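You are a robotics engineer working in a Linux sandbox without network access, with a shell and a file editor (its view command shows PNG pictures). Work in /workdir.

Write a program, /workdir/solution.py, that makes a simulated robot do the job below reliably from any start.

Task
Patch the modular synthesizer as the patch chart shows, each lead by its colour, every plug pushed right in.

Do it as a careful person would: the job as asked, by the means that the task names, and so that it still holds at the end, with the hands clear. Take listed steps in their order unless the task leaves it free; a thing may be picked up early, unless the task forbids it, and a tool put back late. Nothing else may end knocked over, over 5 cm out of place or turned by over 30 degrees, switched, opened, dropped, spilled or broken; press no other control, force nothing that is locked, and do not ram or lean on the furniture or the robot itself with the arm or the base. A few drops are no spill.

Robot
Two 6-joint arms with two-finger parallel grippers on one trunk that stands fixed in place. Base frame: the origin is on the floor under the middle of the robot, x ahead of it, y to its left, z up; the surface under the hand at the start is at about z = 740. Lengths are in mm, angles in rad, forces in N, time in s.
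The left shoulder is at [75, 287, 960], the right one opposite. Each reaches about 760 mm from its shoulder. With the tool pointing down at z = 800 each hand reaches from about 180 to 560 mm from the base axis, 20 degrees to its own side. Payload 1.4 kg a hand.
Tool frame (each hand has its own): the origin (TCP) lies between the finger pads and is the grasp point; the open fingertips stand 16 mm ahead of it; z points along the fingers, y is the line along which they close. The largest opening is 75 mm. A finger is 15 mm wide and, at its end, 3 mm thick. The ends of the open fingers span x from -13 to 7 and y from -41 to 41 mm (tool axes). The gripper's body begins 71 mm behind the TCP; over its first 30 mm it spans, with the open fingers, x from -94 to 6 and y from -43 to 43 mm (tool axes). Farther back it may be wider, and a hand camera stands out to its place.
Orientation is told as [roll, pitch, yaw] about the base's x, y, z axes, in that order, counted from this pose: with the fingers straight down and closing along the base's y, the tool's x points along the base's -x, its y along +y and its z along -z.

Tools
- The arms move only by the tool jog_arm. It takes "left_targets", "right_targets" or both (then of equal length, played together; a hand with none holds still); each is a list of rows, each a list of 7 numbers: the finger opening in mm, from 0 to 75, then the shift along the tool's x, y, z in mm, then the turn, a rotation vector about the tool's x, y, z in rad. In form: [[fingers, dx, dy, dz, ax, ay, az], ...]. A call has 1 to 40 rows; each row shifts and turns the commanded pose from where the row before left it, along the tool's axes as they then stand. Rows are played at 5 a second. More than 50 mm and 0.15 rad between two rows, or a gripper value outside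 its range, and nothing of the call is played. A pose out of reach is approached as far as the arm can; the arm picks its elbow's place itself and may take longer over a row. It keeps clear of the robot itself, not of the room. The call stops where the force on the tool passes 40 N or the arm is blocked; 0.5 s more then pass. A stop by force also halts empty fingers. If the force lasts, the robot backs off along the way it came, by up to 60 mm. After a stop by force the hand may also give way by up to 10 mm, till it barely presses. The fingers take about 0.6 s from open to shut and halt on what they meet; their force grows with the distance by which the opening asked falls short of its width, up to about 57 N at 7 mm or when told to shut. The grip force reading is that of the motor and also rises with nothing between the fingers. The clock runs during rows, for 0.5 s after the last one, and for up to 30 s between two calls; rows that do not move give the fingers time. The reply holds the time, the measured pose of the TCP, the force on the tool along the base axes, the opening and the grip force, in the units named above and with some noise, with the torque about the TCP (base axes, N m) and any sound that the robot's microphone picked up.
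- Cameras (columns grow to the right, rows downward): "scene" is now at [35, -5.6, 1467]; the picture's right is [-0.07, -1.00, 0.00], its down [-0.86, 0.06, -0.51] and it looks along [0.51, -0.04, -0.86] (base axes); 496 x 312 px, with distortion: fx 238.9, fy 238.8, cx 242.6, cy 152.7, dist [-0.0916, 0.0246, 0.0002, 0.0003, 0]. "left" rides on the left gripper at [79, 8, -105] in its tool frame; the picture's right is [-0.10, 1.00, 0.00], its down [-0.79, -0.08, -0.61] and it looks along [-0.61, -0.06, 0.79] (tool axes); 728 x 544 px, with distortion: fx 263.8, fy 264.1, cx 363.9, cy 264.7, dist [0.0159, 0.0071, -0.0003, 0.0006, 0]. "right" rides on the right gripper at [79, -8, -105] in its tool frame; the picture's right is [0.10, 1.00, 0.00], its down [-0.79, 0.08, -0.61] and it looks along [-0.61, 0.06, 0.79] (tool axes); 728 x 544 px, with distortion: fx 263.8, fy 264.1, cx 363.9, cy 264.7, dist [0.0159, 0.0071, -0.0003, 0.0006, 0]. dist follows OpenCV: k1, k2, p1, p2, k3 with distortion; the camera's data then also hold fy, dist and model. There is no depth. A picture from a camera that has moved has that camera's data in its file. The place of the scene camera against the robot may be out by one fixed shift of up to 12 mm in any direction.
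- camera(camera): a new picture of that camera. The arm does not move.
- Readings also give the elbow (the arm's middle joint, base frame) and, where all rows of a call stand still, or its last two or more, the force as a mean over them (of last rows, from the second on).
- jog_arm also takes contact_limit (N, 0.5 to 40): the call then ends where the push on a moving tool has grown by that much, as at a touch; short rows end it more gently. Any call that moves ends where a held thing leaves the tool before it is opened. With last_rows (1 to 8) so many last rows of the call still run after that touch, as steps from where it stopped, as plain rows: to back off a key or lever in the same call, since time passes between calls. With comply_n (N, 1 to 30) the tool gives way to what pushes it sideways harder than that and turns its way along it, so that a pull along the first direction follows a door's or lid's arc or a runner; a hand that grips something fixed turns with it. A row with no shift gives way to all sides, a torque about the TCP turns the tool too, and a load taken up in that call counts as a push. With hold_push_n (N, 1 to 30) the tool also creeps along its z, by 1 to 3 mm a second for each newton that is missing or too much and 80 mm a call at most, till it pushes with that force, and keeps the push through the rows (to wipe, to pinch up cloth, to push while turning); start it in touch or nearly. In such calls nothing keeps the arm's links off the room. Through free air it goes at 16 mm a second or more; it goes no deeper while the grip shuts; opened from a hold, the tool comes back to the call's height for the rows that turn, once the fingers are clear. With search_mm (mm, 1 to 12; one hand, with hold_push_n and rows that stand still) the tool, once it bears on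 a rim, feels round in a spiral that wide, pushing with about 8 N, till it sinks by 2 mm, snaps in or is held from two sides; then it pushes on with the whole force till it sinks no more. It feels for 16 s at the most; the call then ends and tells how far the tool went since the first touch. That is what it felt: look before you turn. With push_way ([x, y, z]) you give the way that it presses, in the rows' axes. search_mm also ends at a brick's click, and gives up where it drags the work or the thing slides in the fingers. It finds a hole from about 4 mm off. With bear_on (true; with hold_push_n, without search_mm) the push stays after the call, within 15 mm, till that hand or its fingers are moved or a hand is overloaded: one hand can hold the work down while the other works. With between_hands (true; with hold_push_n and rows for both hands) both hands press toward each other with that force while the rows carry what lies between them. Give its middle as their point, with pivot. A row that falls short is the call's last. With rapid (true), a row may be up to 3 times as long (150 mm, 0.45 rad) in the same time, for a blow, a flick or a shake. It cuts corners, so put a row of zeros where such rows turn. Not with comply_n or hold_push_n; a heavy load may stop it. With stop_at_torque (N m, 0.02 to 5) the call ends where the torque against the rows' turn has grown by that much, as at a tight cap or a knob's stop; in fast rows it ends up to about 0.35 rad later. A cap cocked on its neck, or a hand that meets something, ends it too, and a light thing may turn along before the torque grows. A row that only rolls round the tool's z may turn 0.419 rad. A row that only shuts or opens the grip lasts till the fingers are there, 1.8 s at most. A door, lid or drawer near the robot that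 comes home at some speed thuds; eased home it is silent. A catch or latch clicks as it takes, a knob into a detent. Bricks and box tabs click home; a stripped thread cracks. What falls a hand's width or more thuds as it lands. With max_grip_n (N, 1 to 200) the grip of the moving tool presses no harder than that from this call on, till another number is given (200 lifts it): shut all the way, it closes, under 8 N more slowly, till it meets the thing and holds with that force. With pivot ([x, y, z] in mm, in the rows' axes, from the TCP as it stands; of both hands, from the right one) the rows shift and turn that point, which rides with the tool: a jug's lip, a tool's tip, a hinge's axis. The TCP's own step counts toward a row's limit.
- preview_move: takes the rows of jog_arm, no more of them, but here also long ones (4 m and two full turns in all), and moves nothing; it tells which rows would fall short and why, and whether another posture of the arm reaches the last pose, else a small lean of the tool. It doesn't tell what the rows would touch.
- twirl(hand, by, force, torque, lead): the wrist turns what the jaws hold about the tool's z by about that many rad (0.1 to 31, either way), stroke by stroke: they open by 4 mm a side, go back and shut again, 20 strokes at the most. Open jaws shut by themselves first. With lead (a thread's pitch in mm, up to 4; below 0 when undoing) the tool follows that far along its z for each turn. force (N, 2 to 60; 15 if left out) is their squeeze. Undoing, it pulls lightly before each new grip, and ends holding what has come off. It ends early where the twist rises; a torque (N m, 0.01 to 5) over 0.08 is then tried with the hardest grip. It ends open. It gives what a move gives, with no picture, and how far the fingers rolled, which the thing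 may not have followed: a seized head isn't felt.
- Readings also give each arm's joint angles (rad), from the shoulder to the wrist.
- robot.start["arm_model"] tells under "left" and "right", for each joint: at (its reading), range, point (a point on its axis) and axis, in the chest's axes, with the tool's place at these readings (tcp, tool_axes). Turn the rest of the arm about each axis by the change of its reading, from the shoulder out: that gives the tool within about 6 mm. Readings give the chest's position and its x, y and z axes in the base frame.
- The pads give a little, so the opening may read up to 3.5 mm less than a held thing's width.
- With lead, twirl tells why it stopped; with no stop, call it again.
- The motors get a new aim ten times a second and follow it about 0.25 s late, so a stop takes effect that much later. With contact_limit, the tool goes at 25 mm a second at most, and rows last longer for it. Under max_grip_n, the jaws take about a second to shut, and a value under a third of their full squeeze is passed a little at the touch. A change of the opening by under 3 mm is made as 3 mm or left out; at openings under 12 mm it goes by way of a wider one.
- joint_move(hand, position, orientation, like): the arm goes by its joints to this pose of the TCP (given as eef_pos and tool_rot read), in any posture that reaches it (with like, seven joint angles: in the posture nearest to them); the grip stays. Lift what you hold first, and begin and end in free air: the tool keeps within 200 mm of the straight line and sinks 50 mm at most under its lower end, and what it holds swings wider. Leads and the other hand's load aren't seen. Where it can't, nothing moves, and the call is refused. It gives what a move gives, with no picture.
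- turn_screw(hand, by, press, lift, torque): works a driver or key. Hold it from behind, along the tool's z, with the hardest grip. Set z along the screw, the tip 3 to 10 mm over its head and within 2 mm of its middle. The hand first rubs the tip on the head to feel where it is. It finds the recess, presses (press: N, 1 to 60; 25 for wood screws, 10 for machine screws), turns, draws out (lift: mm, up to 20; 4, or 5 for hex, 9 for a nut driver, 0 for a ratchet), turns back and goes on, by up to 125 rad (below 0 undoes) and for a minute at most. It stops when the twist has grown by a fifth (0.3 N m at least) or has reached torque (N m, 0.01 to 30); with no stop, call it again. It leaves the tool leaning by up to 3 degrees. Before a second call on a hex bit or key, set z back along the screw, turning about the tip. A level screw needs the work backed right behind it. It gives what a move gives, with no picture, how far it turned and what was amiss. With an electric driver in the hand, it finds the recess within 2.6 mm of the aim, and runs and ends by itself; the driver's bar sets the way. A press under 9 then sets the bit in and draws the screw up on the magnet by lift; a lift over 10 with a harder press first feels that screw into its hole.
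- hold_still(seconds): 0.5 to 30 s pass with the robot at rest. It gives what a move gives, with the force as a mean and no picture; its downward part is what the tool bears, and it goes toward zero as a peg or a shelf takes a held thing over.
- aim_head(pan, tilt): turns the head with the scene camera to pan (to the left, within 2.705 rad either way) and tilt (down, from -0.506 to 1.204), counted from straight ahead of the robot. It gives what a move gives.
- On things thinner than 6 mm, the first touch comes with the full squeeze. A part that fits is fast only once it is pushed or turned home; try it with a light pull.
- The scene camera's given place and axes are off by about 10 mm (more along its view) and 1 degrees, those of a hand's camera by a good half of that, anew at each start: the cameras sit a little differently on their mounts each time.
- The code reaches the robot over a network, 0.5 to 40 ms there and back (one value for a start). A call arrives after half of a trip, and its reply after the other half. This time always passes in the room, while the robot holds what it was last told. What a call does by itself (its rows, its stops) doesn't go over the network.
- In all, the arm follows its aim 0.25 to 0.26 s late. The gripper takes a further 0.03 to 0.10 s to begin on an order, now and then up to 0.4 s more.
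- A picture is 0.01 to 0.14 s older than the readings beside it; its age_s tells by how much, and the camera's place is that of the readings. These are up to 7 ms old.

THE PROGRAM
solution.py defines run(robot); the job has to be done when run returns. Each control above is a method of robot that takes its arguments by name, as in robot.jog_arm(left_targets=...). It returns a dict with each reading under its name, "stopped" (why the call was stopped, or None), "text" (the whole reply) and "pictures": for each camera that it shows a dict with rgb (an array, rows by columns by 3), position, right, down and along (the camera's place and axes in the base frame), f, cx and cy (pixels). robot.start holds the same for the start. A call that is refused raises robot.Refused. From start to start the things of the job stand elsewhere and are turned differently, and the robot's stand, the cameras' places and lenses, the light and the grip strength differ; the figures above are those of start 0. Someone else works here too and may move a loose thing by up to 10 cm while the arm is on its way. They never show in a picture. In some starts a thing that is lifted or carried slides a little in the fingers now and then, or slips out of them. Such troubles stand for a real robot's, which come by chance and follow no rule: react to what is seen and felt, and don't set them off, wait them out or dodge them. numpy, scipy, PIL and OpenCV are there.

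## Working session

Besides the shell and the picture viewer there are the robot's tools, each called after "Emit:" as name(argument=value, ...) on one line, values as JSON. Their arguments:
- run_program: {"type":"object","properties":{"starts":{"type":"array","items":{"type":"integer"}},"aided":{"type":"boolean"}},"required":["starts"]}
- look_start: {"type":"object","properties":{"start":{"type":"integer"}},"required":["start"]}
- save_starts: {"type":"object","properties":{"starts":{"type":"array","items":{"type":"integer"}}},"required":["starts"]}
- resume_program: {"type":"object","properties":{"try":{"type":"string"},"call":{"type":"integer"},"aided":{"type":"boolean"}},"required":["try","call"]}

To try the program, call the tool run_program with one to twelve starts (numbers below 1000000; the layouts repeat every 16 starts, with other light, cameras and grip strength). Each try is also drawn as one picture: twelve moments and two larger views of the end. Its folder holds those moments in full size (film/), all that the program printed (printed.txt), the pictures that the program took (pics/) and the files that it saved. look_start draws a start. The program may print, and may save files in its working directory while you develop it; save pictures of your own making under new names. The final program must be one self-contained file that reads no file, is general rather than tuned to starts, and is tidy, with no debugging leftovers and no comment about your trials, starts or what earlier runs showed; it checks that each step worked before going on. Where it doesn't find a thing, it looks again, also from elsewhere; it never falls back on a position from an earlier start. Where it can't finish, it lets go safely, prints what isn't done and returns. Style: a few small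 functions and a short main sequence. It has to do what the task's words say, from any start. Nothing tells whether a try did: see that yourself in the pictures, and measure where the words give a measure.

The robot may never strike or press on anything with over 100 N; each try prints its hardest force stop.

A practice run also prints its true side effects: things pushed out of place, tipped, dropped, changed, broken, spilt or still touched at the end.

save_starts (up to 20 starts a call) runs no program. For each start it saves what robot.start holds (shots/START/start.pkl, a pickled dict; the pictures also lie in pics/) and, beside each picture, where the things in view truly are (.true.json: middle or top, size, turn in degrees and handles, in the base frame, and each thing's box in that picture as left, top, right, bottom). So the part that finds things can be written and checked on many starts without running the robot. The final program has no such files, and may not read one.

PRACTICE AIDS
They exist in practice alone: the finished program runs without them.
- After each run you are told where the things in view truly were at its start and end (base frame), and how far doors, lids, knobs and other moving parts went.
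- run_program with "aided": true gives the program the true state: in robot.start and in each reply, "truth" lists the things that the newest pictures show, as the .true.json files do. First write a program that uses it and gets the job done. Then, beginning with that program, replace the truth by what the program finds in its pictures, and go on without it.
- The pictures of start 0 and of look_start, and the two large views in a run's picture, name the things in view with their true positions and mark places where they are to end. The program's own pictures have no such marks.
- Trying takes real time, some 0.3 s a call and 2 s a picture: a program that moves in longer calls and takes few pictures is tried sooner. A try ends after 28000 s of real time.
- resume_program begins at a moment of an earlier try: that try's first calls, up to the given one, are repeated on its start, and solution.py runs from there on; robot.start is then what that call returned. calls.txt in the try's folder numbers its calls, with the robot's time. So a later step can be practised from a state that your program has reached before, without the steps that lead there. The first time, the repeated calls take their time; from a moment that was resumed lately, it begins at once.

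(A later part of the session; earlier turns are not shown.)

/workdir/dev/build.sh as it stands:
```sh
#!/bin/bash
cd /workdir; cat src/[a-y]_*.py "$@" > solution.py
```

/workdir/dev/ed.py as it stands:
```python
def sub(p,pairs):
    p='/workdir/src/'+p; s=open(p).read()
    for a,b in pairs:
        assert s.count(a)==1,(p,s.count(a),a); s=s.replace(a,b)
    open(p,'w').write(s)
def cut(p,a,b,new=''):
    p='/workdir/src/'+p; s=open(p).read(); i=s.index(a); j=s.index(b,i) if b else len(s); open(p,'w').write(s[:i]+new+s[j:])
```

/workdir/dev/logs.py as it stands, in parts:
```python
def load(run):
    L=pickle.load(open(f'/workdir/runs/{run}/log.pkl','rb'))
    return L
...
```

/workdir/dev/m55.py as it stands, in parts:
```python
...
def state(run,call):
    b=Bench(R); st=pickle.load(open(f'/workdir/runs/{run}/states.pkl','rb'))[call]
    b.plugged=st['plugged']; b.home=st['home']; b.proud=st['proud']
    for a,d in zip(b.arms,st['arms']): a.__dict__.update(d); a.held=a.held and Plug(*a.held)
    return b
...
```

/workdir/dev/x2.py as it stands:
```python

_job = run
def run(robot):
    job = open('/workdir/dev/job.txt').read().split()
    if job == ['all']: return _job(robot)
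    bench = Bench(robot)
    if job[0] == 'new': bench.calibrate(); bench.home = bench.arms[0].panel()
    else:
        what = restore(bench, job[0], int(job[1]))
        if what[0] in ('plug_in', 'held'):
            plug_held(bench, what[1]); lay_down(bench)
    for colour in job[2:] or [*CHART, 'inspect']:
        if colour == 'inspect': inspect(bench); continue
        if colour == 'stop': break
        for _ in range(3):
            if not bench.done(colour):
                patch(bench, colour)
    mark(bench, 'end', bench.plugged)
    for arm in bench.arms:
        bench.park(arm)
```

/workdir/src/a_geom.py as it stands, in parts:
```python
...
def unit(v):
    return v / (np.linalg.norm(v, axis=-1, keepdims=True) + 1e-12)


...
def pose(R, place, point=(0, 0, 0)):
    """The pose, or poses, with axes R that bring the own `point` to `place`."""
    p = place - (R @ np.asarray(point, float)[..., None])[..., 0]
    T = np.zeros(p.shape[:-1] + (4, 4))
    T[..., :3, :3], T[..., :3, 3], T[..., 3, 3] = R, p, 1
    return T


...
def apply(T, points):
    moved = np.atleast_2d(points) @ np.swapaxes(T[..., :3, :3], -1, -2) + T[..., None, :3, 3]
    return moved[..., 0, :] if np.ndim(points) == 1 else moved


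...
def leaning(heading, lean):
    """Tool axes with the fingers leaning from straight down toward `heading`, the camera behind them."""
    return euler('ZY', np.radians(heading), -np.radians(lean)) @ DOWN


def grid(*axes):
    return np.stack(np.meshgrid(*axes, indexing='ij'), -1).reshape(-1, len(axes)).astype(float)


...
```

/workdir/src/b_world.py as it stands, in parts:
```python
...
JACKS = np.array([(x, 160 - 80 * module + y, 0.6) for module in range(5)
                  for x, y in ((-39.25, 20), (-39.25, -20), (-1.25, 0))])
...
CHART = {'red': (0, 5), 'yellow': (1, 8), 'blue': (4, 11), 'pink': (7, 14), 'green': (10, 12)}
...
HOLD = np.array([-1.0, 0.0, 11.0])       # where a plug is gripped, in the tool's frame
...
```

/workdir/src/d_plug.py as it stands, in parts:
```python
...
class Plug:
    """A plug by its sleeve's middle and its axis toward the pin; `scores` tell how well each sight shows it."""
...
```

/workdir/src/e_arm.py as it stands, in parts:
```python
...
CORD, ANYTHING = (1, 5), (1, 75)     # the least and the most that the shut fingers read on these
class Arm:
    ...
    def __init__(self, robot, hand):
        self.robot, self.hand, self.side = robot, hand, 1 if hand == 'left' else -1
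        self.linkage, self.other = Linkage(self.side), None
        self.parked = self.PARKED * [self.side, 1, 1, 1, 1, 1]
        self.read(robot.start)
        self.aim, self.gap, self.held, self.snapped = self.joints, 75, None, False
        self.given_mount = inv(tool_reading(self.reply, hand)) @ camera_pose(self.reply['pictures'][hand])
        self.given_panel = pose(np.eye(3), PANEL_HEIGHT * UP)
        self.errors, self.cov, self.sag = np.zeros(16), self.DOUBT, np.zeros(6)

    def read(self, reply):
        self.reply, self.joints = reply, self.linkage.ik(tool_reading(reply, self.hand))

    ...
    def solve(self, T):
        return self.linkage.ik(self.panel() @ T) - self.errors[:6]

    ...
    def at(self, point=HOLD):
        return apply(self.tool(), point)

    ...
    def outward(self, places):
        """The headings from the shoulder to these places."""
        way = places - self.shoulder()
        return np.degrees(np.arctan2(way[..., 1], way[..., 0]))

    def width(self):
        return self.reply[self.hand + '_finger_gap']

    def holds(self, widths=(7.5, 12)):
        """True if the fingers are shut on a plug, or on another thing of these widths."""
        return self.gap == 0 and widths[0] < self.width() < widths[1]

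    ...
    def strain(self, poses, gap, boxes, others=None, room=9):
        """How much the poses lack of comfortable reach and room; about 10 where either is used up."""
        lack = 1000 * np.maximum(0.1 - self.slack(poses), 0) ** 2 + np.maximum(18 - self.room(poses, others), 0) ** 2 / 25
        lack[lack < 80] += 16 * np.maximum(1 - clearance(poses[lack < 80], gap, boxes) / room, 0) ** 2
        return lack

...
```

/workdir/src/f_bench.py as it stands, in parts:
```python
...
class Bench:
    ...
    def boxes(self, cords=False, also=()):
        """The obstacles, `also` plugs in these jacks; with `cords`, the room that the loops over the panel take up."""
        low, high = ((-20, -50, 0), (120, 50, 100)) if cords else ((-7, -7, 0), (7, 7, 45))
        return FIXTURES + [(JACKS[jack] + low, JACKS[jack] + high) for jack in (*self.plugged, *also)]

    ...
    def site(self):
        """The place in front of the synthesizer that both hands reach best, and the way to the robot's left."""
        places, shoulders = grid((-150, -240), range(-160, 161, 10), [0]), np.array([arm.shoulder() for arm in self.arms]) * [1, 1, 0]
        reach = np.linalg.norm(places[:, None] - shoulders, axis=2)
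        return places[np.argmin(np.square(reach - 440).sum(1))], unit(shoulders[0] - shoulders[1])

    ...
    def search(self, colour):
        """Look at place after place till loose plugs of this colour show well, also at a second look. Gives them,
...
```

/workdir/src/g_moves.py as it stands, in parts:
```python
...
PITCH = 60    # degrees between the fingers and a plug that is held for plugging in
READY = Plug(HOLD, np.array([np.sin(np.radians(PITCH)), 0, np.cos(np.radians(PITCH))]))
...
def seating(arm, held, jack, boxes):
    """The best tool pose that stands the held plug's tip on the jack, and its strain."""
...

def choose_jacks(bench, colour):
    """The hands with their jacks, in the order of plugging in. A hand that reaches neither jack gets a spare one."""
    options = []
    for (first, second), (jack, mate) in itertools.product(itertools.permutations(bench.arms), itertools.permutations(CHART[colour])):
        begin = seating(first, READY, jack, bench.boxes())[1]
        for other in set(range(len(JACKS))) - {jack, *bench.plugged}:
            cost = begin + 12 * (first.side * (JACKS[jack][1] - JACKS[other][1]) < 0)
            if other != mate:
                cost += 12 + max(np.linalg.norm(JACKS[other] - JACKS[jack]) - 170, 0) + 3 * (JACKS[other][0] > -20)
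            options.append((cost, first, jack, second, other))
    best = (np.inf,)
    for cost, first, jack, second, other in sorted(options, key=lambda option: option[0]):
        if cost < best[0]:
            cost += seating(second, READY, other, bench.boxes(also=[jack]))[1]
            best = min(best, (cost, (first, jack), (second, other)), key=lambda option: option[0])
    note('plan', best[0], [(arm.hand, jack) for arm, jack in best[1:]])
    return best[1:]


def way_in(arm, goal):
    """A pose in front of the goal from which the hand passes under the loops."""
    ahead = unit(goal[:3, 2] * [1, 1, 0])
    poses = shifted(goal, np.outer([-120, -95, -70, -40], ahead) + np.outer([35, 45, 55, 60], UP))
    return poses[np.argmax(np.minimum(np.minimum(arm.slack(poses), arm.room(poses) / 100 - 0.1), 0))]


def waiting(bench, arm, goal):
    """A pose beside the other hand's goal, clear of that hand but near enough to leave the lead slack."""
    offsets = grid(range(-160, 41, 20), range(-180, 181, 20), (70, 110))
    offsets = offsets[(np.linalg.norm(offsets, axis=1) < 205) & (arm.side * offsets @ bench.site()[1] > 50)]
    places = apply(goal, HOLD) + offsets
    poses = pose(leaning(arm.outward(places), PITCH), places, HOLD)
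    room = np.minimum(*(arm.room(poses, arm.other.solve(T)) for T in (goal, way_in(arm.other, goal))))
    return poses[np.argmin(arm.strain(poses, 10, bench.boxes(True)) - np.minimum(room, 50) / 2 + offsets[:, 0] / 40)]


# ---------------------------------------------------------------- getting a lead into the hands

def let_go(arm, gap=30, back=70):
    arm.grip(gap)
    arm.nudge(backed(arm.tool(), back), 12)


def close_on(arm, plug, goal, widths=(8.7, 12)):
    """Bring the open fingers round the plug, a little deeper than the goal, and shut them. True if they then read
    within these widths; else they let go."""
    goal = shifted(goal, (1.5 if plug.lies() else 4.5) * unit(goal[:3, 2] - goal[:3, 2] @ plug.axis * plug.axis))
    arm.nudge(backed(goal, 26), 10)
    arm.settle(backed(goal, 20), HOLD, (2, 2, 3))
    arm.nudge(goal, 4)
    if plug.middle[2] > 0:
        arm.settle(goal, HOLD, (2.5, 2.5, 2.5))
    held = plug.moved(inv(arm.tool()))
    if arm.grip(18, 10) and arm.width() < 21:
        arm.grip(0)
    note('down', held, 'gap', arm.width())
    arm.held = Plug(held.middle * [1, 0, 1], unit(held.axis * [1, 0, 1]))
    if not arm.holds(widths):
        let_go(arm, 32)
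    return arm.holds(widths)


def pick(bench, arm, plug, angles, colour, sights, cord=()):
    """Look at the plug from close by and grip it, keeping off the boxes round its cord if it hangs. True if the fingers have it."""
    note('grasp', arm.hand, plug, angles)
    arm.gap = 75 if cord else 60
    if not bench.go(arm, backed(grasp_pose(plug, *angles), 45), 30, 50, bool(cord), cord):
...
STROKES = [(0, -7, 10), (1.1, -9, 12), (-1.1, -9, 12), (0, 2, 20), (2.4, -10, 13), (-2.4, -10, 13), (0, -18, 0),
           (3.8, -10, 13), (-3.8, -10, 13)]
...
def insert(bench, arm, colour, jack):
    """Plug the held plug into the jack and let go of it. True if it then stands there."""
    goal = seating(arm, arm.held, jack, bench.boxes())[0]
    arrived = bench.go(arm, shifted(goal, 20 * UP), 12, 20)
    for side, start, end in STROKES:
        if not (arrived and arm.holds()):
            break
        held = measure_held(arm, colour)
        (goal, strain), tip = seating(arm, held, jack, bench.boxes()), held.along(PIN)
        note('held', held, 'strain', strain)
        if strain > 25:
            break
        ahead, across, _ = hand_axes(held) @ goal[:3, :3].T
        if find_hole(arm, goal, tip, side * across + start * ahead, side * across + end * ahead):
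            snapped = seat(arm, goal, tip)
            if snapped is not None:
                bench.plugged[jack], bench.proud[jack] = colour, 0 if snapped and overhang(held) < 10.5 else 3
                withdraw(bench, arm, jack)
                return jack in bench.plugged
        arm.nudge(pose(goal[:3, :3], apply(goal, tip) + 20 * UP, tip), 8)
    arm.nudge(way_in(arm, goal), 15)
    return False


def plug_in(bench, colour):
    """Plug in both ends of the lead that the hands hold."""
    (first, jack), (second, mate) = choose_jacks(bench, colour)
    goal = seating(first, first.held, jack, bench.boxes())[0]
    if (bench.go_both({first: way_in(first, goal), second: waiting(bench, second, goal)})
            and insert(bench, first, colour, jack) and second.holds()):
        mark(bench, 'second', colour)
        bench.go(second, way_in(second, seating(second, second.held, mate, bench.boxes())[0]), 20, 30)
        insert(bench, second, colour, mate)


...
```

View /workdir/v/a.png

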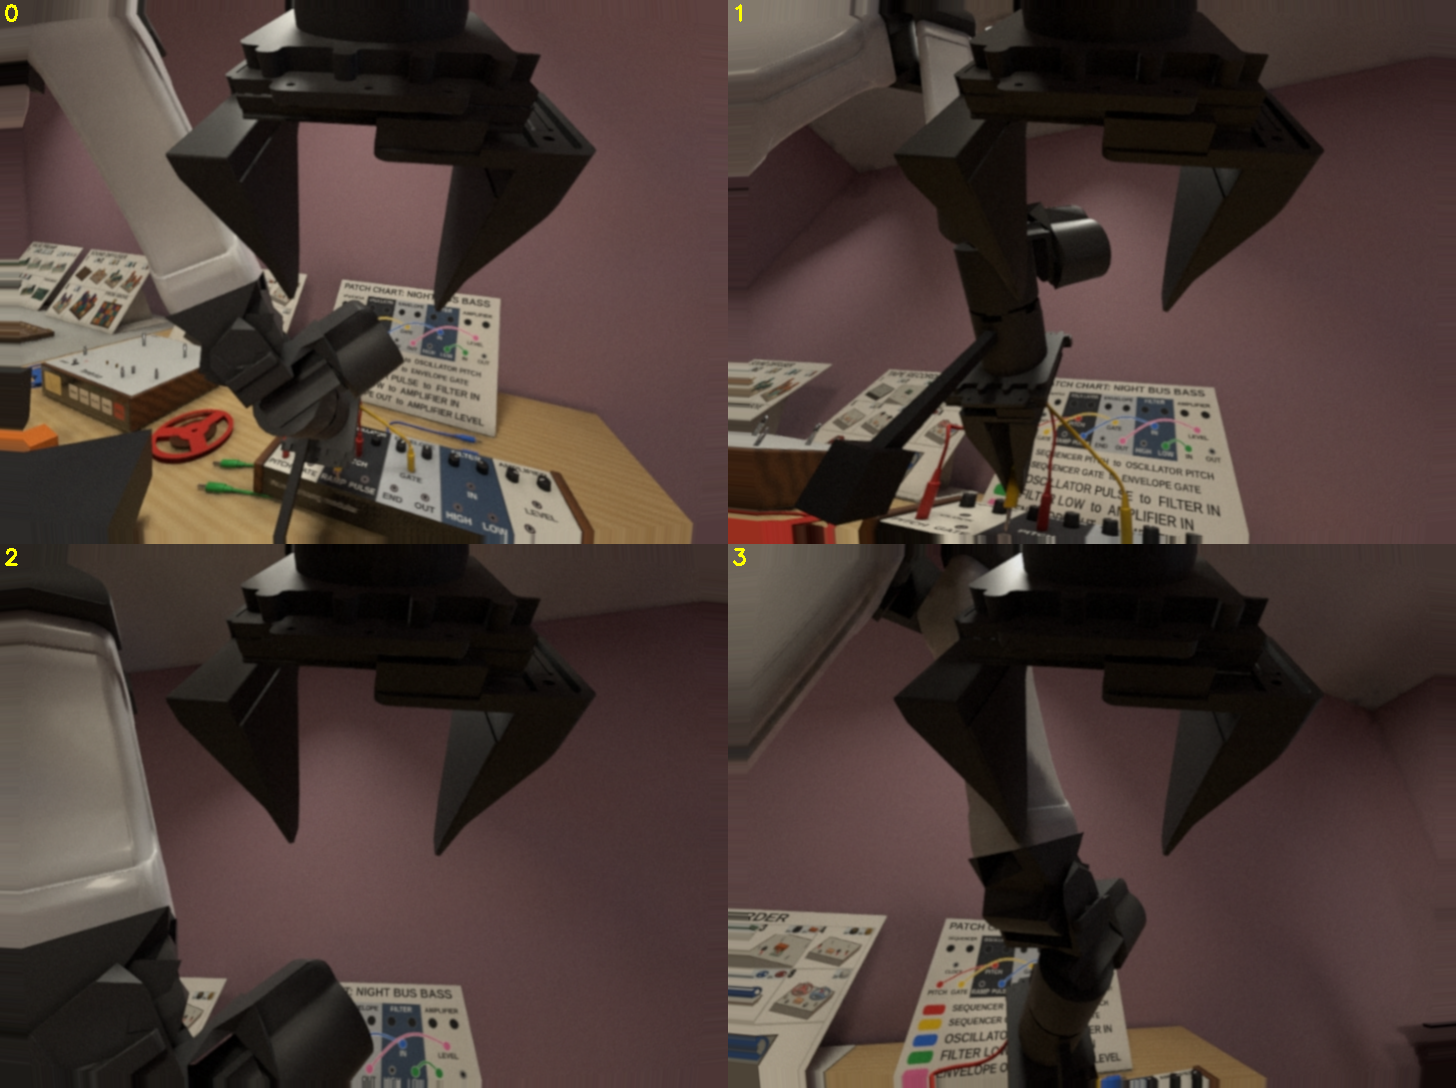

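View /workdir/runs/050_start94/film.png

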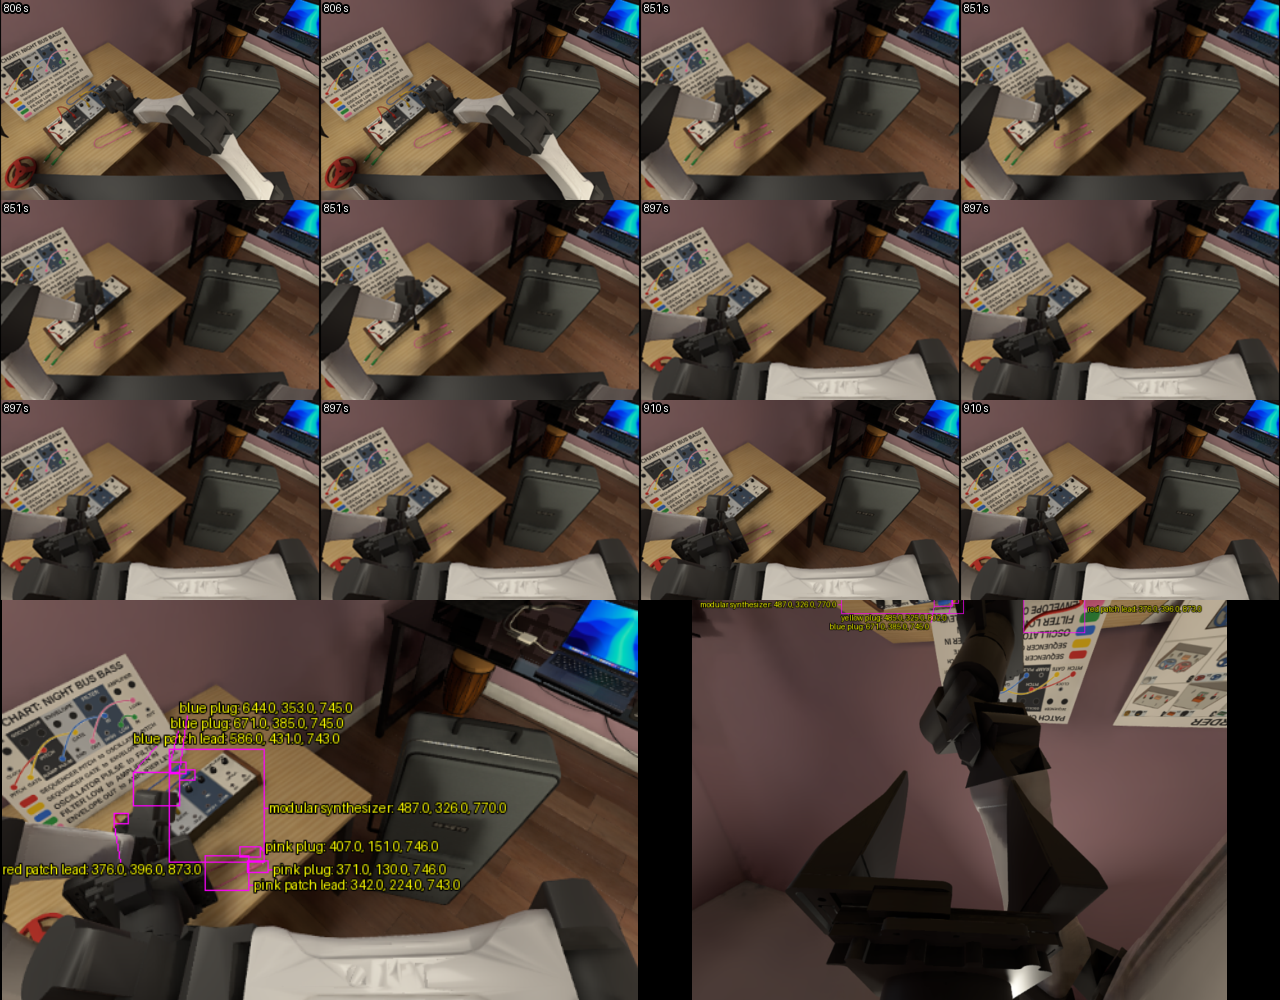

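```bash
cd /workdir; cat > dev/m56.py <<'EOF'
import re,glob,numpy as np
S=[];T=[]
for d in sorted(glob.glob('/workdir/runs/04[4-8]_start*')):
    L=open(d+'/notes.txt').read().split('\n'); tilt=None
    for i,l in enumerate(L):
        if '  true' in l and 'held P' in L[i+1]:
            tr=int(l.split('tilt')[1].split()[0]); sc=int(re.findall(r'\[ ?(-?\d+)\]\)',L[i+1])[0]); S.append((sc,tr,d[-11:],l.split(']')[0]))
        if ' trail ' in l:
            p=[float(x) for x in l.split('trail [')[1].split(']')[0].split()]; T.append((abs(p[1]),p[0],p[2],d[-11:],l.split(']')[0]))
S.sort(); print(len(S)); print([s for s in S if s[0]<55 and '94' not in s[2]]); print([s[:2] for s in S if s[1]>14])
T.sort(reverse=True); print(len(T),[t for t in T if '94' not in t[3]][:12])
EOF
python3 dev/m56.py
cat > dev/m57.py <<'EOF'
exec(open('/workdir/dev/m55.py').read().split("if __name__")[0])
b=state('048_start94',1042); print(b.plugged)
for first in b.arms:
  for jack in (1,8):
    goal,s=seating(first,READY,jack,b.boxes()); second=first.other
    W=waiting(b,second,goal)
    room=min(second.room(W,first.solve(T)) for T in (goal,way_in(first,goal)))
    print(first.hand,jack,'strain',round(s,1),'heading',np.degrees(np.arctan2(goal[1,2],goal[0,2])).round(),'wait room',room.round(),'wait strain',second.strain(W[None],10,b.boxes(True)).round(1), apply(W,HOLD).round())
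    print('    second:',{o:round(float(seating(second,READY,o,b.boxes(also=[jack]))[1]),1) for o in set(range(15))-{jack,*b.plugged}})
EOF
dev/build.sh dev/x2.py dev/dbg.py; head -20 dev/lib.py; python3 dev/m57.py
```

```text
410
[(30, 2, '048_start19', '[655 1951s'), (40, 13, '044_start11', '[126 407s'), (47, 1, '044_start11', '[201 646s'), (47, 2, '/044_start3', '[182 588s'), (47, 3, '044_start11', '[211 663s'), (52, 2, '046_start39', '[174 521s'), (52, 12, '048_start78', '[119 384s'), (53, 1, '044_start25', '[223 642s'), (54, 13, '/044_start3', '[476 1477s')]
[(10, 66), (15, 65), (15, 65), (15, 65), (15, 65), (16, 65), (18, 59), (18, 60), (19, 60), (38, 59), (39, 59), (40, 60), (43, 59), (48, 50), (67, 26)]
408 [(3.6, -8.7, -3.5, '048_start78', '[329 989s'), (3.2, -7.1, -0.9, '046_start36', '[378 1125s'), (3.1, -10.9, -1.3, '046_start47', '[448 1240s'), (2.8, -8.5, -1.2, '046_start37', '[123 391s'), (2.6, -10.5, -1.0, '046_start47', '[438 1224s'), (2.5, -8.9, -0.8, '046_start43', '[524 1640s'), (2.5, -9.0, -1.7, '044_start14', '[723 2257s'), (2.5, -12.0, -2.4, '046_start39', '[330 925s'), (2.4, -7.3, -0.8, '046_start41', '[285 862s'), (2.4, -7.6, 0.3, '044_start11', '[209 660s'), (2.4, -9.3, -1.9, '048_start19', '[675 1983s'), (2.3, -12.9, -3.7, '044_start25', '[131 362s')]
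import glob,pickle,sys,time,os,json
sys.path.insert(0,'/workdir/dev')
for f in sorted(glob.glob('/workdir/src/[a-y]_*.py')): exec(compile(open(f).read(),f,'exec'))
from mont import mont
np.set_printoptions(precision=2,suppress=True,linewidth=170)
{5: 'red', 0: 'red', 11: 'blue', 4: 'blue', 7: 'pink', 14: 'pink', 12: 'green', 10: 'green'}
left 1 strain 5.1 heading 12.0 wait room -4.0 wait strain [0.] [-99. -40.  98.]
    second: {2: 539.7, 3: 6.0, 6: 1.4, 8: 253.4, 9: 0.6, 13: 3.2}
left 8 strain 18.5 heading 24.0 wait room 3.0 wait strain [0.] [-161.   60.   98.]
    second: {1: 158.9, 2: 539.7, 3: 6.0, 6: 1.4, 9: 0.6, 13: 3.2}
right 1 strain 158.9 heading 18.0 wait room -21.0 wait strain [76.] [  1. 180.  98.]
    second: {2: 20.6, 3: 5.5, 6: 4.8, 8: 18.5, 9: 5.1, 13: 5.3}
right 8 strain 253.4 heading 6.0 wait room 46.0 wait strain [0.3] [ 39. 140. 138.]
    second: {1: 5.1, 2: 7.6, 3: 5.5, 6: 4.8, 9: 5.1, 13: 5.3}
```

```bash
cd /workdir; cat dev/ed.py; cp src/g_moves.py dev/old/g_moves_048.py; python3 - <<'EOF'
exec(open('/workdir/dev/ed.py').read())
import re
s=open('/workdir/src/g_moves.py').read()
a=s.index('def choose_jacks'); b=s.index('def way_in')
c=s.index('# ---------------------------------------------------------------- getting a lead into')
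way=s[b:s.index('def waiting')]
new=way+'''def waiting(bench, arm, goal):
    """A pose beside the other hand's goal, clear of that hand but near enough to leave the lead slack; and its room."""
    offsets = grid(range(-160, 41, 20), range(-180, 181, 20), (70, 110))
    offsets = offsets[(np.linalg.norm(offsets, axis=1) < 205) & (arm.side * offsets @ bench.site()[1] > 50)]
    places = apply(goal, HOLD) + offsets
    poses = pose(leaning(arm.outward(places), PITCH), places, HOLD)
    room = np.minimum(*(arm.room(poses, arm.other.solve(T)) for T in (goal, way_in(arm.other, goal))))
    best = np.argmin(arm.strain(poses, 10, bench.boxes(True)) - np.minimum(room, 50) / 2 + offsets[:, 0] / 40)
    return poses[best], room[best]


def choose_jacks(bench, colour):
    """The hands with their jacks, in the order of plugging in. A hand that reaches neither jack gets a spare one."""
    needs, options = set(CHART[colour]), []
    for jacks in itertools.permutations(set(range(len(JACKS))) - set(bench.plugged), 2):
        span = JACKS[jacks[0]] - JACKS[jacks[1]]
        detours = [12 + max(np.linalg.norm(span) - 170, 0) + np.linalg.norm(JACKS[spare] - JACKS[last]) / 40 + 3 * (JACKS[spare][0] > -20)
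                   for spare in set(jacks) - needs for last in needs - set(jacks)]
        if len(detours) < 2:
            options += [(sum(detours) + 12 * (arm.side * span[1] < 0), arm, *jacks) for arm in bench.arms]

    @functools.cache
    def beginning(arm, jack):
        goal, strain = seating(arm, READY, jack, bench.boxes())
        return strain + max(20 - waiting(bench, arm.other, goal)[1], 0) ** 2 / 25

    best = (np.inf,)
    for cost, arm, jack, other in sorted(options, key=lambda option: option[0]):
        if cost < best[0] and cost + beginning(arm, jack) < best[0]:
            cost += beginning(arm, jack) + seating(arm.other, READY, other, bench.boxes(also=[jack]))[1]
            best = min(best, (cost, (arm, jack), (arm.other, other)), key=lambda option: option[0])
    note('plan', best[0], [(arm.hand, jack) for arm, jack in best[1:]])
    return best[1:]


'''
s=s[:a]+new+s[c:]
s=s.replace("second: waiting(bench, second, goal)})","second: waiting(bench, second, goal)[0]})")
open('/workdir/src/g_moves.py','w').write(s)
EOF
python3 --version
cat > dev/m58.py <<'EOF'
exec(open('/workdir/dev/m55.py').read().split("if __name__")[0])
import re
out=[]
def note(*a): out.append(a)
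def one(d):
    run=d.split('/')[-1]; S=pickle.load(open(d+'/states.pkl','rb')); L=open(d+'/notes.txt').read().split('\n'); res=[]
    for i,l in enumerate(L):
        if '] plan ' in l:
            c=int(l[1:].split()[0]); k=max(x for x in S if x<=c)
            if c>1100: continue
            b=state(run,k); t=time.time(); out.clear(); P=choose_jacks(b,S[k]['what'][1]); new=str(out[0][2]); old=l.split('plan ')[1].split(' ',1)
            g=seating(P[0][0],READY,P[0][1],b.boxes())[0]; room=waiting(b,P[1][0],g)[1]
            if new!=old[1] or room<20: res.append(f"{run} {c} {S[k]['what'][1]} old {old[0]} {old[1]} new {out[0][1]:.1f} {new} room {room:.0f} {time.time()-t:.1f}s".replace("'",""))
    return res
from multiprocessing import Pool
with Pool(os.cpu_count()) as p:
    for r in p.map(one,sorted(glob.glob('/workdir/runs/04[68]_start*'))): print(*r,sep='\n',end='\n' if r else '')
EOF
nproc; OMP_NUM_THREADS=1 python3 dev/m58.py
```

```text
def sub(p,pairs):
    p='/workdir/src/'+p; s=open(p).read()
    for a,b in pairs:
        assert s.count(a)==1,(p,s.count(a),a); s=s.replace(a,b)
    open(p,'w').write(s)
def cut(p,a,b,new=''):
    p='/workdir/src/'+p; s=open(p).read(); i=s.index(a); j=s.index(b,i) if b else len(s); open(p,'w').write(s[:i]+new+s[j:])
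Python 3.13.15
2
046_start32 131 yellow old 1.3 [(right, 8), (left, 1)] new 1.3 [(left, 1), (right, 8)] room 57 0.1s
046_start32 331 pink old 0.2 [(right, 14), (left, 7)] new 0.2 [(left, 7), (right, 14)] room 55 0.1s
046_start32 421 green old 0.4 [(right, 12), (left, 10)] new 0.4 [(left, 10), (right, 12)] room 53 0.1s
046_start34 157 yellow old 1.9 [(right, 8), (left, 1)] new 1.9 [(left, 1), (right, 8)] room 54 0.2s
046_start34 247 blue old 0.3 [(right, 11), (left, 4)] new 0.3 [(left, 4), (right, 11)] room 56 0.1s
046_start34 317 pink old 0.4 [(right, 14), (left, 7)] new 0.4 [(left, 7), (right, 14)] room 52 0.1s
046_start34 390 green old 0.6 [(right, 12), (left, 10)] new 0.6 [(left, 10), (right, 12)] room 51 0.1s
046_start36 153 yellow old 1.2 [(right, 8), (left, 1)] new 1.2 [(left, 1), (right, 8)] room 51 0.1s
046_start36 246 blue old 0.2 [(right, 11), (left, 4)] new 0.2 [(left, 4), (right, 11)] room 54 0.1s
046_start36 347 pink old 0.2 [(right, 14), (left, 7)] new 0.2 [(left, 7), (right, 14)] room 56 0.1s
046_start36 419 green old 0.4 [(right, 12), (left, 10)] new 0.4 [(left, 10), (right, 12)] room 75 0.1s
046_start37 200 yellow old 1.1 [(right, 8), (left, 1)] new 1.1 [(left, 1), (right, 8)] room 55 0.1s
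046_start37 364 pink old 0.3 [(right, 14), (left, 7)] new 0.3 [(left, 7), (right, 14)] room 53 0.1s
046_start37 451 green old 0.5 [(right, 12), (left, 10)] new 0.5 [(left, 10), (right, 12)] room 52 0.2s
046_start38 204 yellow old 0.7 [(right, 8), (left, 1)] new 0.7 [(left, 1), (right, 8)] room 53 0.2s
046_start39 171 yellow old 0.9 [(right, 8), (left, 1)] new 0.9 [(left, 1), (right, 8)] room 49 0.1s
046_start39 371 pink old 0.2 [(right, 14), (left, 7)] new 0.2 [(left, 7), (right, 14)] room 54 0.1s
046_start39 455 green old 0.4 [(right, 12), (left, 10)] new 0.4 [(left, 10), (right, 12)] room 57 0.1s
046_start40 135 yellow old 1.0 [(right, 8), (left, 1)] new 1.0 [(left, 1), (right, 8)] room 52 0.1s
046_start40 350 pink old 0.2 [(right, 14), (left, 7)] new 0.2 [(left, 7), (right, 14)] room 55 0.2s
046_start41 155 yellow old 0.8 [(right, 8), (left, 1)] new 0.8 [(left, 1), (right, 8)] room 62 0.2s
046_start43 185 yellow old 1.1 [(right, 8), (left, 1)] new 1.1 [(left, 1), (right, 8)] room 52 0.1s
046_start43 287 blue old 0.2 [(right, 11), (left, 4)] new 0.2 [(left, 4), (right, 11)] room 57 0.1s
046_start43 373 pink old 0.2 [(right, 14), (left, 7)] new 0.2 [(left, 7), (right, 14)] room 57 0.2s
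046_start43 483 green old 0.4 [(right, 12), (left, 10)] new 0.4 [(left, 10), (right, 12)] room 62 0.1s
046_start44 133 yellow old 1.3 [(right, 8), (left, 1)] new 1.3 [(left, 1), (right, 8)] room 61 0.1s
046_start44 328 pink old 0.2 [(right, 14), (left, 7)] new 0.2 [(left, 7), (right, 14)] room 53 0.1s
046_start44 408 green old 0.4 [(right, 12), (left, 10)] new 0.4 [(left, 10), (right, 12)] room 53 0.1s
046_start47 188 yellow old 1.4 [(right, 8), (left, 1)] new 1.4 [(left, 1), (right, 8)] room 54 0.1s
046_start47 283 blue old 0.2 [(right, 11), (left, 4)] new 0.2 [(left, 4), (right, 11)] room 51 0.1s
046_start47 350 pink old 0.3 [(right, 14), (left, 7)] new 0.3 [(left, 7), (right, 14)] room 57 0.1s
046_start47 487 pink old 0.3 [(right, 14), (left, 7)] new 0.3 [(left, 7), (right, 14)] room 58 0.1s
046_start47 574 green old 0.5 [(right, 12), (left, 10)] new 0.5 [(left, 10), (right, 12)] room 51 0.1s
046_start62 347 blue old 12.9 [(left, 11), (right, 12)] new 17.3 [(left, 4), (right, 9)] room 59 0.5s
046_start62 559 pink old 12.8 [(left, 7), (right, 12)] new 14.7 [(right, 7), (left, 14)] room 41 0.4s
048_start17 128 yellow old 1.9 [(right, 8), (left, 1)] new 1.9 [(left, 1), (right, 8)] room 58 0.1s
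048_start17 224 blue old 0.3 [(right, 11), (left, 4)] new 0.3 [(left, 4), (right, 11)] room 52 0.1s
048_start17 317 pink old 0.4 [(right, 14), (left, 7)] new 0.4 [(left, 7), (right, 14)] room 59 0.1s
048_start17 412 green old 0.6 [(right, 12), (left, 10)] new 0.6 [(left, 10), (right, 12)] room 61 0.2s
048_start19 157 yellow old 1.3 [(right, 8), (left, 1)] new 1.3 [(left, 1), (right, 8)] room 57 0.2s
048_start19 406 pink old 0.3 [(right, 14), (left, 7)] new 0.3 [(left, 7), (right, 14)] room 55 0.2s
048_start19 470 green old 0.5 [(right, 12), (left, 10)] new 0.5 [(left, 10), (right, 12)] room 50 0.1s
048_start19 605 blue old 13.9 [(right, 4), (left, 3)] new 15.0 [(left, 4), (right, 9)] room 51 0.4s
048_start21 155 yellow old 1.7 [(right, 8), (left, 1)] new 1.7 [(left, 1), (right, 8)] room 54 0.1s
048_start21 247 blue old 0.2 [(right, 11), (left, 4)] new 0.2 [(left, 4), (right, 11)] room 55 0.1s
048_start21 314 pink old 0.4 [(right, 14), (left, 7)] new 0.4 [(left, 7), (right, 14)] room 51 0.1s
048_start21 380 green old 0.6 [(right, 12), (left, 10)] new 0.6 [(left, 10), (right, 12)] room 64 0.1s
048_start22 193 yellow old 0.7 [(right, 8), (left, 1)] new 0.7 [(left, 1), (right, 8)] room 51 0.1s
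048_start24 126 yellow old 1.0 [(right, 8), (left, 1)] new 1.0 [(left, 1), (right, 8)] room 50 0.1s
048_start24 227 blue old 0.1 [(right, 11), (left, 4)] new 0.1 [(left, 4), (right, 11)] room 57 0.1s
048_start24 310 pink old 0.2 [(right, 14), (left, 7)] new 0.2 [(left, 7), (right, 14)] room 49 0.1s
048_start24 397 green old 0.4 [(right, 12), (left, 10)] new 0.4 [(left, 10), (right, 12)] room 58 0.1s
048_start26 425 green old 0.4 [(right, 12), (left, 10)] new 0.4 [(left, 10), (right, 12)] room 51 0.1s
048_start29 131 yellow old 1.2 [(right, 8), (left, 1)] new 1.2 [(left, 1), (right, 8)] room 58 0.1s
048_start29 216 blue old 0.2 [(right, 11), (left, 4)] new 0.2 [(left, 4), (right, 11)] room 51 0.1s
048_start29 305 pink old 0.2 [(right, 14), (left, 7)] new 0.2 [(left, 7), (right, 14)] room 65 0.1s
048_start29 394 green old 0.4 [(right, 12), (left, 10)] new 0.4 [(left, 10), (right, 12)] room 62 0.1s
048_start31 166 yellow old 1.4 [(right, 8), (left, 1)] new 1.4 [(left, 1), (right, 8)] room 54 0.1s
048_start31 254 blue old 0.2 [(right, 11), (left, 4)] new 0.2 [(left, 4), (right, 11)] room 52 0.1s
048_start31 322 pink old 0.3 [(right, 14), (left, 7)] new 0.3 [(left, 7), (right, 14)] room 57 0.1s
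048_start31 386 green old 0.5 [(right, 12), (left, 10)] new 0.5 [(left, 10), (right, 12)] room 52 0.1s
048_start57 189 yellow old 0.8 [(right, 8), (left, 1)] new 0.8 [(left, 1), (right, 8)] room 63 0.1s
048_start59 196 yellow old 1.2 [(right, 8), (left, 1)] new 1.2 [(left, 1), (right, 8)] room 53 0.1s
048_start59 290 blue old 0.2 [(right, 11), (left, 4)] new 0.2 [(left, 4), (right, 11)] room 58 0.1s
048_start59 367 pink old 0.2 [(right, 14), (left, 7)] new 0.2 [(left, 7), (right, 14)] room 58 0.1s
048_start59 482 green old 0.4 [(right, 12), (left, 10)] new 0.4 [(left, 10), (right, 12)] room 63 0.1s
048_start78 116 red old 15.0 [(left, 5), (right, 9)] new 20.0 [(left, 5), (right, 6)] room 53 0.4s
048_start78 257 yellow old 13.6 [(left, 8), (right, 9)] new 18.0 [(left, 8), (right, 7)] room 55 0.4s
048_start78 420 blue old 14.0 [(left, 11), (right, 10)] new 16.9 [(left, 4), (right, 9)] room 62 0.6s
048_start78 553 pink old 14.1 [(left, 7), (right, 10)] new 14.7 [(right, 7), (left, 14)] room 43 0.6s
048_start94 86 red old 15.8 [(left, 5), (right, 9)] new 21.2 [(left, 5), (right, 6)] room 54 0.8s
048_start94 218 yellow old 14.3 [(left, 8), (right, 9)] new 18.7 [(left, 8), (right, 7)] room 51 0.8s
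048_start94 654 blue old 13.9 [(left, 11), (right, 10)] new 17.4 [(left, 4), (right, 10)] room 46 0.8s
048_start94 775 pink old 13.9 [(left, 7), (right, 10)] new 14.6 [(right, 7), (left, 14)] room 40 0.5s
048_start94 1044 yellow old 18.6 [(left, 1), (right, 6)] new 27.5 [(right, 6), (left, 1)] room 6 0.6s
048_start94 1084 yellow old 18.5 [(left, 1), (right, 6)] new 27.9 [(right, 6), (left, 1)] room 6 0.6s
```

```bash
cd /workdir; cat > dev/m57.py <<'EOF'
exec(open('/workdir/dev/m55.py').read().split("if __name__")[0])
def waiting2(bench, arm, goal, far=205, side=50):
    options = grid(range(-160, 41, 20), range(-180, 181, 20), (70, 110, 150), (-30, 0, 30), (30, 60))
    options = options[(np.linalg.norm(options[:, :3], axis=1) < far) & (arm.side * options[:, :3] @ bench.site()[1] > side)]
    places = apply(goal, HOLD) + options[:, :3]
    poses = pose(leaning(arm.outward(places) + options[:, 3], options[:, 4]), places, HOLD)
    room = np.minimum(*(arm.room(poses, arm.other.solve(T)) for T in (goal, way_in(arm.other, goal))))
    s = arm.strain(poses, 10, bench.boxes(True))
    best = np.argmin(s - np.minimum(room, 50) / 2 + options[:, 0] / 40+np.abs(options[:,3])/20+(options[:,4]<50)*2)
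    return options[best], room[best].round(), s[best].round(1)
for call in (84,216,1042):
  b=state('048_start94',call); print(b.plugged)
  L,Rr=b.arms
  for first,jack in ((L,0),(L,1),(L,5),(L,8),(Rr,6),(Rr,3),(Rr,7)):
    if jack in b.plugged: continue
    goal,s=seating(first,READY,jack,b.boxes()); second=first.other
    t=time.time(); w2=waiting2(b,second,goal)
    print(' ',first.hand,jack,'strain',round(s,1),'heading',np.degrees(np.arctan2(goal[1,2],goal[0,2])).round(),'wait room',waiting(b,second,goal)[1].round(),w2,round(time.time()-t,2))
EOF
python3 dev/m57.py
```

```text
{}
  left 0 strain 5.2 heading 24.0 wait room -21.0 (array([ -60., -180.,   70.,   30.,   60.]), np.float64(-4.0), np.float64(0.0)) 0.29
  left 1 strain 5.0 heading 12.0 wait room 11.0 (array([ -40., -180.,   70.,   30.,   60.]), np.float64(15.0), np.float64(0.0)) 0.18
  left 5 strain 1.9 heading -12.0 wait room 54.0 (array([-120., -140.,   70.,   30.,   60.]), np.float64(50.0), np.float64(0.0)) 0.16
  left 8 strain 0.6 heading -36.0 wait room 50.0 (array([-160., -100.,   70.,    0.,   60.]), np.float64(50.0), np.float64(0.0)) 0.17
  right 6 strain 3.3 heading 6.0 wait room 11.0 (array([  0., 180.,  70.,   0.,  30.]), np.float64(52.0), np.float64(0.0)) 0.08
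  right 3 strain 186.8 heading 12.0 wait room 6.0 (array([ 20., 160., 110.,   0.,  30.]), np.float64(55.0), np.float64(0.0)) 0.07
  right 7 strain 2.3 heading 6.0 wait room 41.0 (array([-40., 160., 110.,   0.,  30.]), np.float64(56.0), np.float64(0.2)) 0.08
{5: 'red', 0: 'red'}
  left 1 strain 4.9 heading 12.0 wait room 9.0 (array([ -40., -180.,   70.,   30.,   60.]), np.float64(14.0), np.float64(0.0)) 0.23
  left 8 strain 0.6 heading -36.0 wait room 51.0 (array([-160., -100.,   70.,    0.,   60.]), np.float64(51.0), np.float64(0.0)) 0.18
  right 6 strain 3.0 heading 6.0 wait room 11.0 (array([ 20., 160., 110.,   0.,  30.]), np.float64(50.0), np.float64(0.0)) 0.12
  right 3 strain 177.5 heading 12.0 wait room 5.0 (array([ 20., 160., 110.,   0.,  30.]), np.float64(55.0), np.float64(0.0)) 0.08
  right 7 strain 2.1 heading 6.0 wait room 41.0 (array([-40., 160., 110.,   0.,  30.]), np.float64(56.0), np.float64(0.2)) 0.08
{5: 'red', 0: 'red', 11: 'blue', 4: 'blue', 7: 'pink', 14: 'pink', 12: 'green', 10: 'green'}
  left 1 strain 5.1 heading 12.0 wait room -4.0 (array([ -40., -180.,   70.,   30.,   60.]), np.float64(12.0), np.float64(0.0)) 0.28
  left 8 strain 18.5 heading 24.0 wait room 3.0 (array([-160.,   60.,   70.,    0.,   60.]), np.float64(3.0), np.float64(0.0)) 0.2
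  right 6 strain 1.4 heading 0.0 wait room 6.0 (array([ 40., 160., 110.,   0.,  30.]), np.float64(55.0), np.float64(0.0)) 0.13
  right 3 strain 6.0 heading 12.0 wait room 5.0 (array([ 40., 180.,  70.,   0.,  30.]), np.float64(55.0), np.float64(0.0)) 0.09
```

```bash
cd /workdir; python3 - <<'EOF'
exec(open('/workdir/dev/ed.py').read())
cut('g_moves.py','def waiting','def choose_jacks','''def waiting(bench, arm, goal):
    """A pose beside the other hand's goal, clear of that hand but near enough to leave the lead slack; and its room."""
    options = grid(range(-160, 41, 20), range(-180, 181, 20), (70, 110), (0, 30))
    offsets, dips = options[:, :3], options[:, 3]
    near = (np.linalg.norm(offsets, axis=1) < 205) & (arm.side * offsets @ bench.site()[1] > 50)
    places, dips = apply(goal, HOLD) + offsets[near], dips[near]
    poses = pose(leaning(arm.outward(places), PITCH - dips), places, HOLD)
    room = np.minimum(*(arm.room(poses, arm.other.solve(T)) for T in (goal, way_in(arm.other, goal))))
    best = np.argmin(arm.strain(poses, 10, bench.boxes(True)) - np.minimum(room, 50) / 2 + places[:, 0] / 40 + dips / 3)
    return poses[best], room[best]


''')
sub('g_moves.py',[("JACKS[last]) / 40","JACKS[last]) / 15"),("12 * (arm.side * span[1] < 0)","20 * (arm.side * span[1] < 0)"),
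("return strain + max(20 - waiting","return 1.01 * strain + max(20 - waiting"),
("cost += beginning(arm, jack) + seating(","cost += beginning(arm, jack) + 1.02 * seating("),
("return 1.01 * strain","return strain"),("1.02 * seating(","1.01 * seating("),
("""    for side, start, end in STROKES:
        if not (arrived and arm.holds()):
            break
""","""    for side, start, end in STROKES:
        if not (arrived and arm.holds()) or np.linalg.norm((arm.at() - apply(goal, HOLD))[:2]) > 20:
            break
"""),
("        if strain > 25:\n","        if strain > 25 or held.scores[0] < 0.25:\n"),
("""            return arm
    return None


def press_home""","""            return arm
        if arm.pinched < CORD[0]:
            del bench.plugged[jack]
    return None


def press_home"""),
("    arm.held = Plug(held.middle * [1, 0, 1], unit(held.axis * [1, 0, 1]))\n","    arm.held, arm.pinched = Plug(held.middle * [1, 0, 1], unit(held.axis * [1, 0, 1])), arm.width()\n"),
])
sub('e_arm.py',[("self.aim, self.gap, self.held, self.snapped = self.joints, 75, None, False","self.aim, self.gap, self.held, self.pinched, self.snapped = self.joints, 75, None, 0, False")])
EOF
OMP_NUM_THREADS=1 python3 dev/m58.py | grep -v "old 0\.[0-9] .* new 0\.[0-9] .*room [4-9]" ; python3 - <<'EOF'
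import re,glob,pickle,numpy as np
# arrival offsets: compare the tool at the first 'held' look with the jack
exec(open('/workdir/dev/lib.py').read()); exec(open('/workdir/dev/logs.py').read())
out=[]
for d in sorted(glob.glob('/workdir/runs/048_start*')):
    if d.endswith('94'): continue
    L=pickle.load(open(d+'/log.pkl','rb')); N=open(d+'/notes.txt').read().split('\n')
    for i,l in enumerate(N):
        if 'held P' in l:
            k=int(re.search(r'look#(\d+)',N[i-2] if 'look#' in N[i-2] else N[i-1]).group(1)); h=apply(L[k]['tool'],HOLD)
            j=np.linalg.norm(JACKS[:,:2]-h[:2],axis=1); out.append(round(j.min(),1))
print(sorted(out)[-15:],np.median(out))
EOF
```

```text
046_start32 131 yellow old 1.3 [(right, 8), (left, 1)] new 1.3 [(left, 1), (right, 8)] room 57 0.2s
046_start34 157 yellow old 1.9 [(right, 8), (left, 1)] new 1.9 [(left, 1), (right, 8)] room 54 0.2s
046_start36 153 yellow old 1.2 [(right, 8), (left, 1)] new 1.2 [(left, 1), (right, 8)] room 51 0.1s
046_start37 200 yellow old 1.1 [(right, 8), (left, 1)] new 1.1 [(left, 1), (right, 8)] room 55 0.2s
046_start40 135 yellow old 1.0 [(right, 8), (left, 1)] new 1.0 [(left, 1), (right, 8)] room 52 0.1s
046_start43 185 yellow old 1.1 [(right, 8), (left, 1)] new 1.1 [(left, 1), (right, 8)] room 52 0.1s
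046_start44 133 yellow old 1.3 [(right, 8), (left, 1)] new 1.3 [(left, 1), (right, 8)] room 61 0.1s
046_start47 188 yellow old 1.4 [(right, 8), (left, 1)] new 1.4 [(left, 1), (right, 8)] room 54 0.1s
046_start62 86 red old 13.7 [(left, 5), (right, 7)] new 25.5 [(right, 6), (left, 0)] room 53 0.4s
046_start62 224 yellow old 12.6 [(left, 8), (right, 7)] new 21.9 [(right, 7), (left, 1)] room 41 0.4s
046_start62 347 blue old 12.9 [(left, 11), (right, 12)] new 19.1 [(left, 4), (right, 9)] room 59 0.4s
046_start62 559 pink old 12.8 [(left, 7), (right, 12)] new 17.3 [(right, 12), (left, 7)] room 52 0.3s
048_start17 128 yellow old 1.9 [(right, 8), (left, 1)] new 1.9 [(left, 1), (right, 8)] room 58 0.1s
048_start19 157 yellow old 1.3 [(right, 8), (left, 1)] new 1.3 [(left, 1), (right, 8)] room 57 0.1s
048_start19 605 blue old 13.9 [(right, 4), (left, 3)] new 16.8 [(right, 9), (left, 4)] room 49 0.3s
048_start21 155 yellow old 1.7 [(right, 8), (left, 1)] new 1.7 [(left, 1), (right, 8)] room 54 0.2s
048_start24 126 yellow old 1.0 [(right, 8), (left, 1)] new 1.0 [(left, 1), (right, 8)] room 50 0.1s
048_start29 131 yellow old 1.2 [(right, 8), (left, 1)] new 1.2 [(left, 1), (right, 8)] room 58 0.1s
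048_start31 166 yellow old 1.4 [(right, 8), (left, 1)] new 1.4 [(left, 1), (right, 8)] room 54 0.1s
048_start59 196 yellow old 1.2 [(right, 8), (left, 1)] new 1.2 [(left, 1), (right, 8)] room 53 0.1s
048_start78 116 red old 15.0 [(left, 5), (right, 9)] new 23.5 [(right, 4), (left, 0)] room 56 0.4s
048_start78 257 yellow old 13.6 [(left, 8), (right, 9)] new 21.4 [(right, 7), (left, 1)] room 43 0.4s
048_start78 420 blue old 14.0 [(left, 11), (right, 10)] new 18.7 [(left, 4), (right, 9)] room 62 0.3s
048_start78 553 pink old 14.1 [(left, 7), (right, 10)] new 17.4 [(right, 12), (left, 7)] room 54 0.4s
048_start94 86 red old 15.8 [(left, 5), (right, 9)] new 25.3 [(right, 6), (left, 0)] room 52 0.3s
048_start94 218 yellow old 14.3 [(left, 8), (right, 9)] new 21.9 [(right, 7), (left, 1)] room 41 0.4s
048_start94 654 blue old 13.9 [(left, 11), (right, 10)] new 19.2 [(left, 4), (right, 10)] room 46 0.3s
048_start94 775 pink old 13.9 [(left, 7), (right, 10)] new 17.1 [(right, 12), (left, 7)] room 52 0.3s
048_start94 1044 yellow old 18.6 [(left, 1), (right, 6)] new 21.5 [(right, 6), (left, 1)] room 55 0.3s
048_start94 1084 yellow old 18.5 [(left, 1), (right, 6)] new 21.4 [(right, 6), (left, 1)] room 55 0.3s
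[np.float64(6.7), np.float64(6.8), np.float64(6.8), np.float64(6.9), np.float64(6.9), np.float64(7.1), np.float64(7.1), np.float64(7.3), np.float64(7.4), np.float64(7.6), np.float64(7.6), np.float64(7.9), np.float64(8.1), np.float64(9.2), np.float64(14.2)] 3.8499999999999996
```

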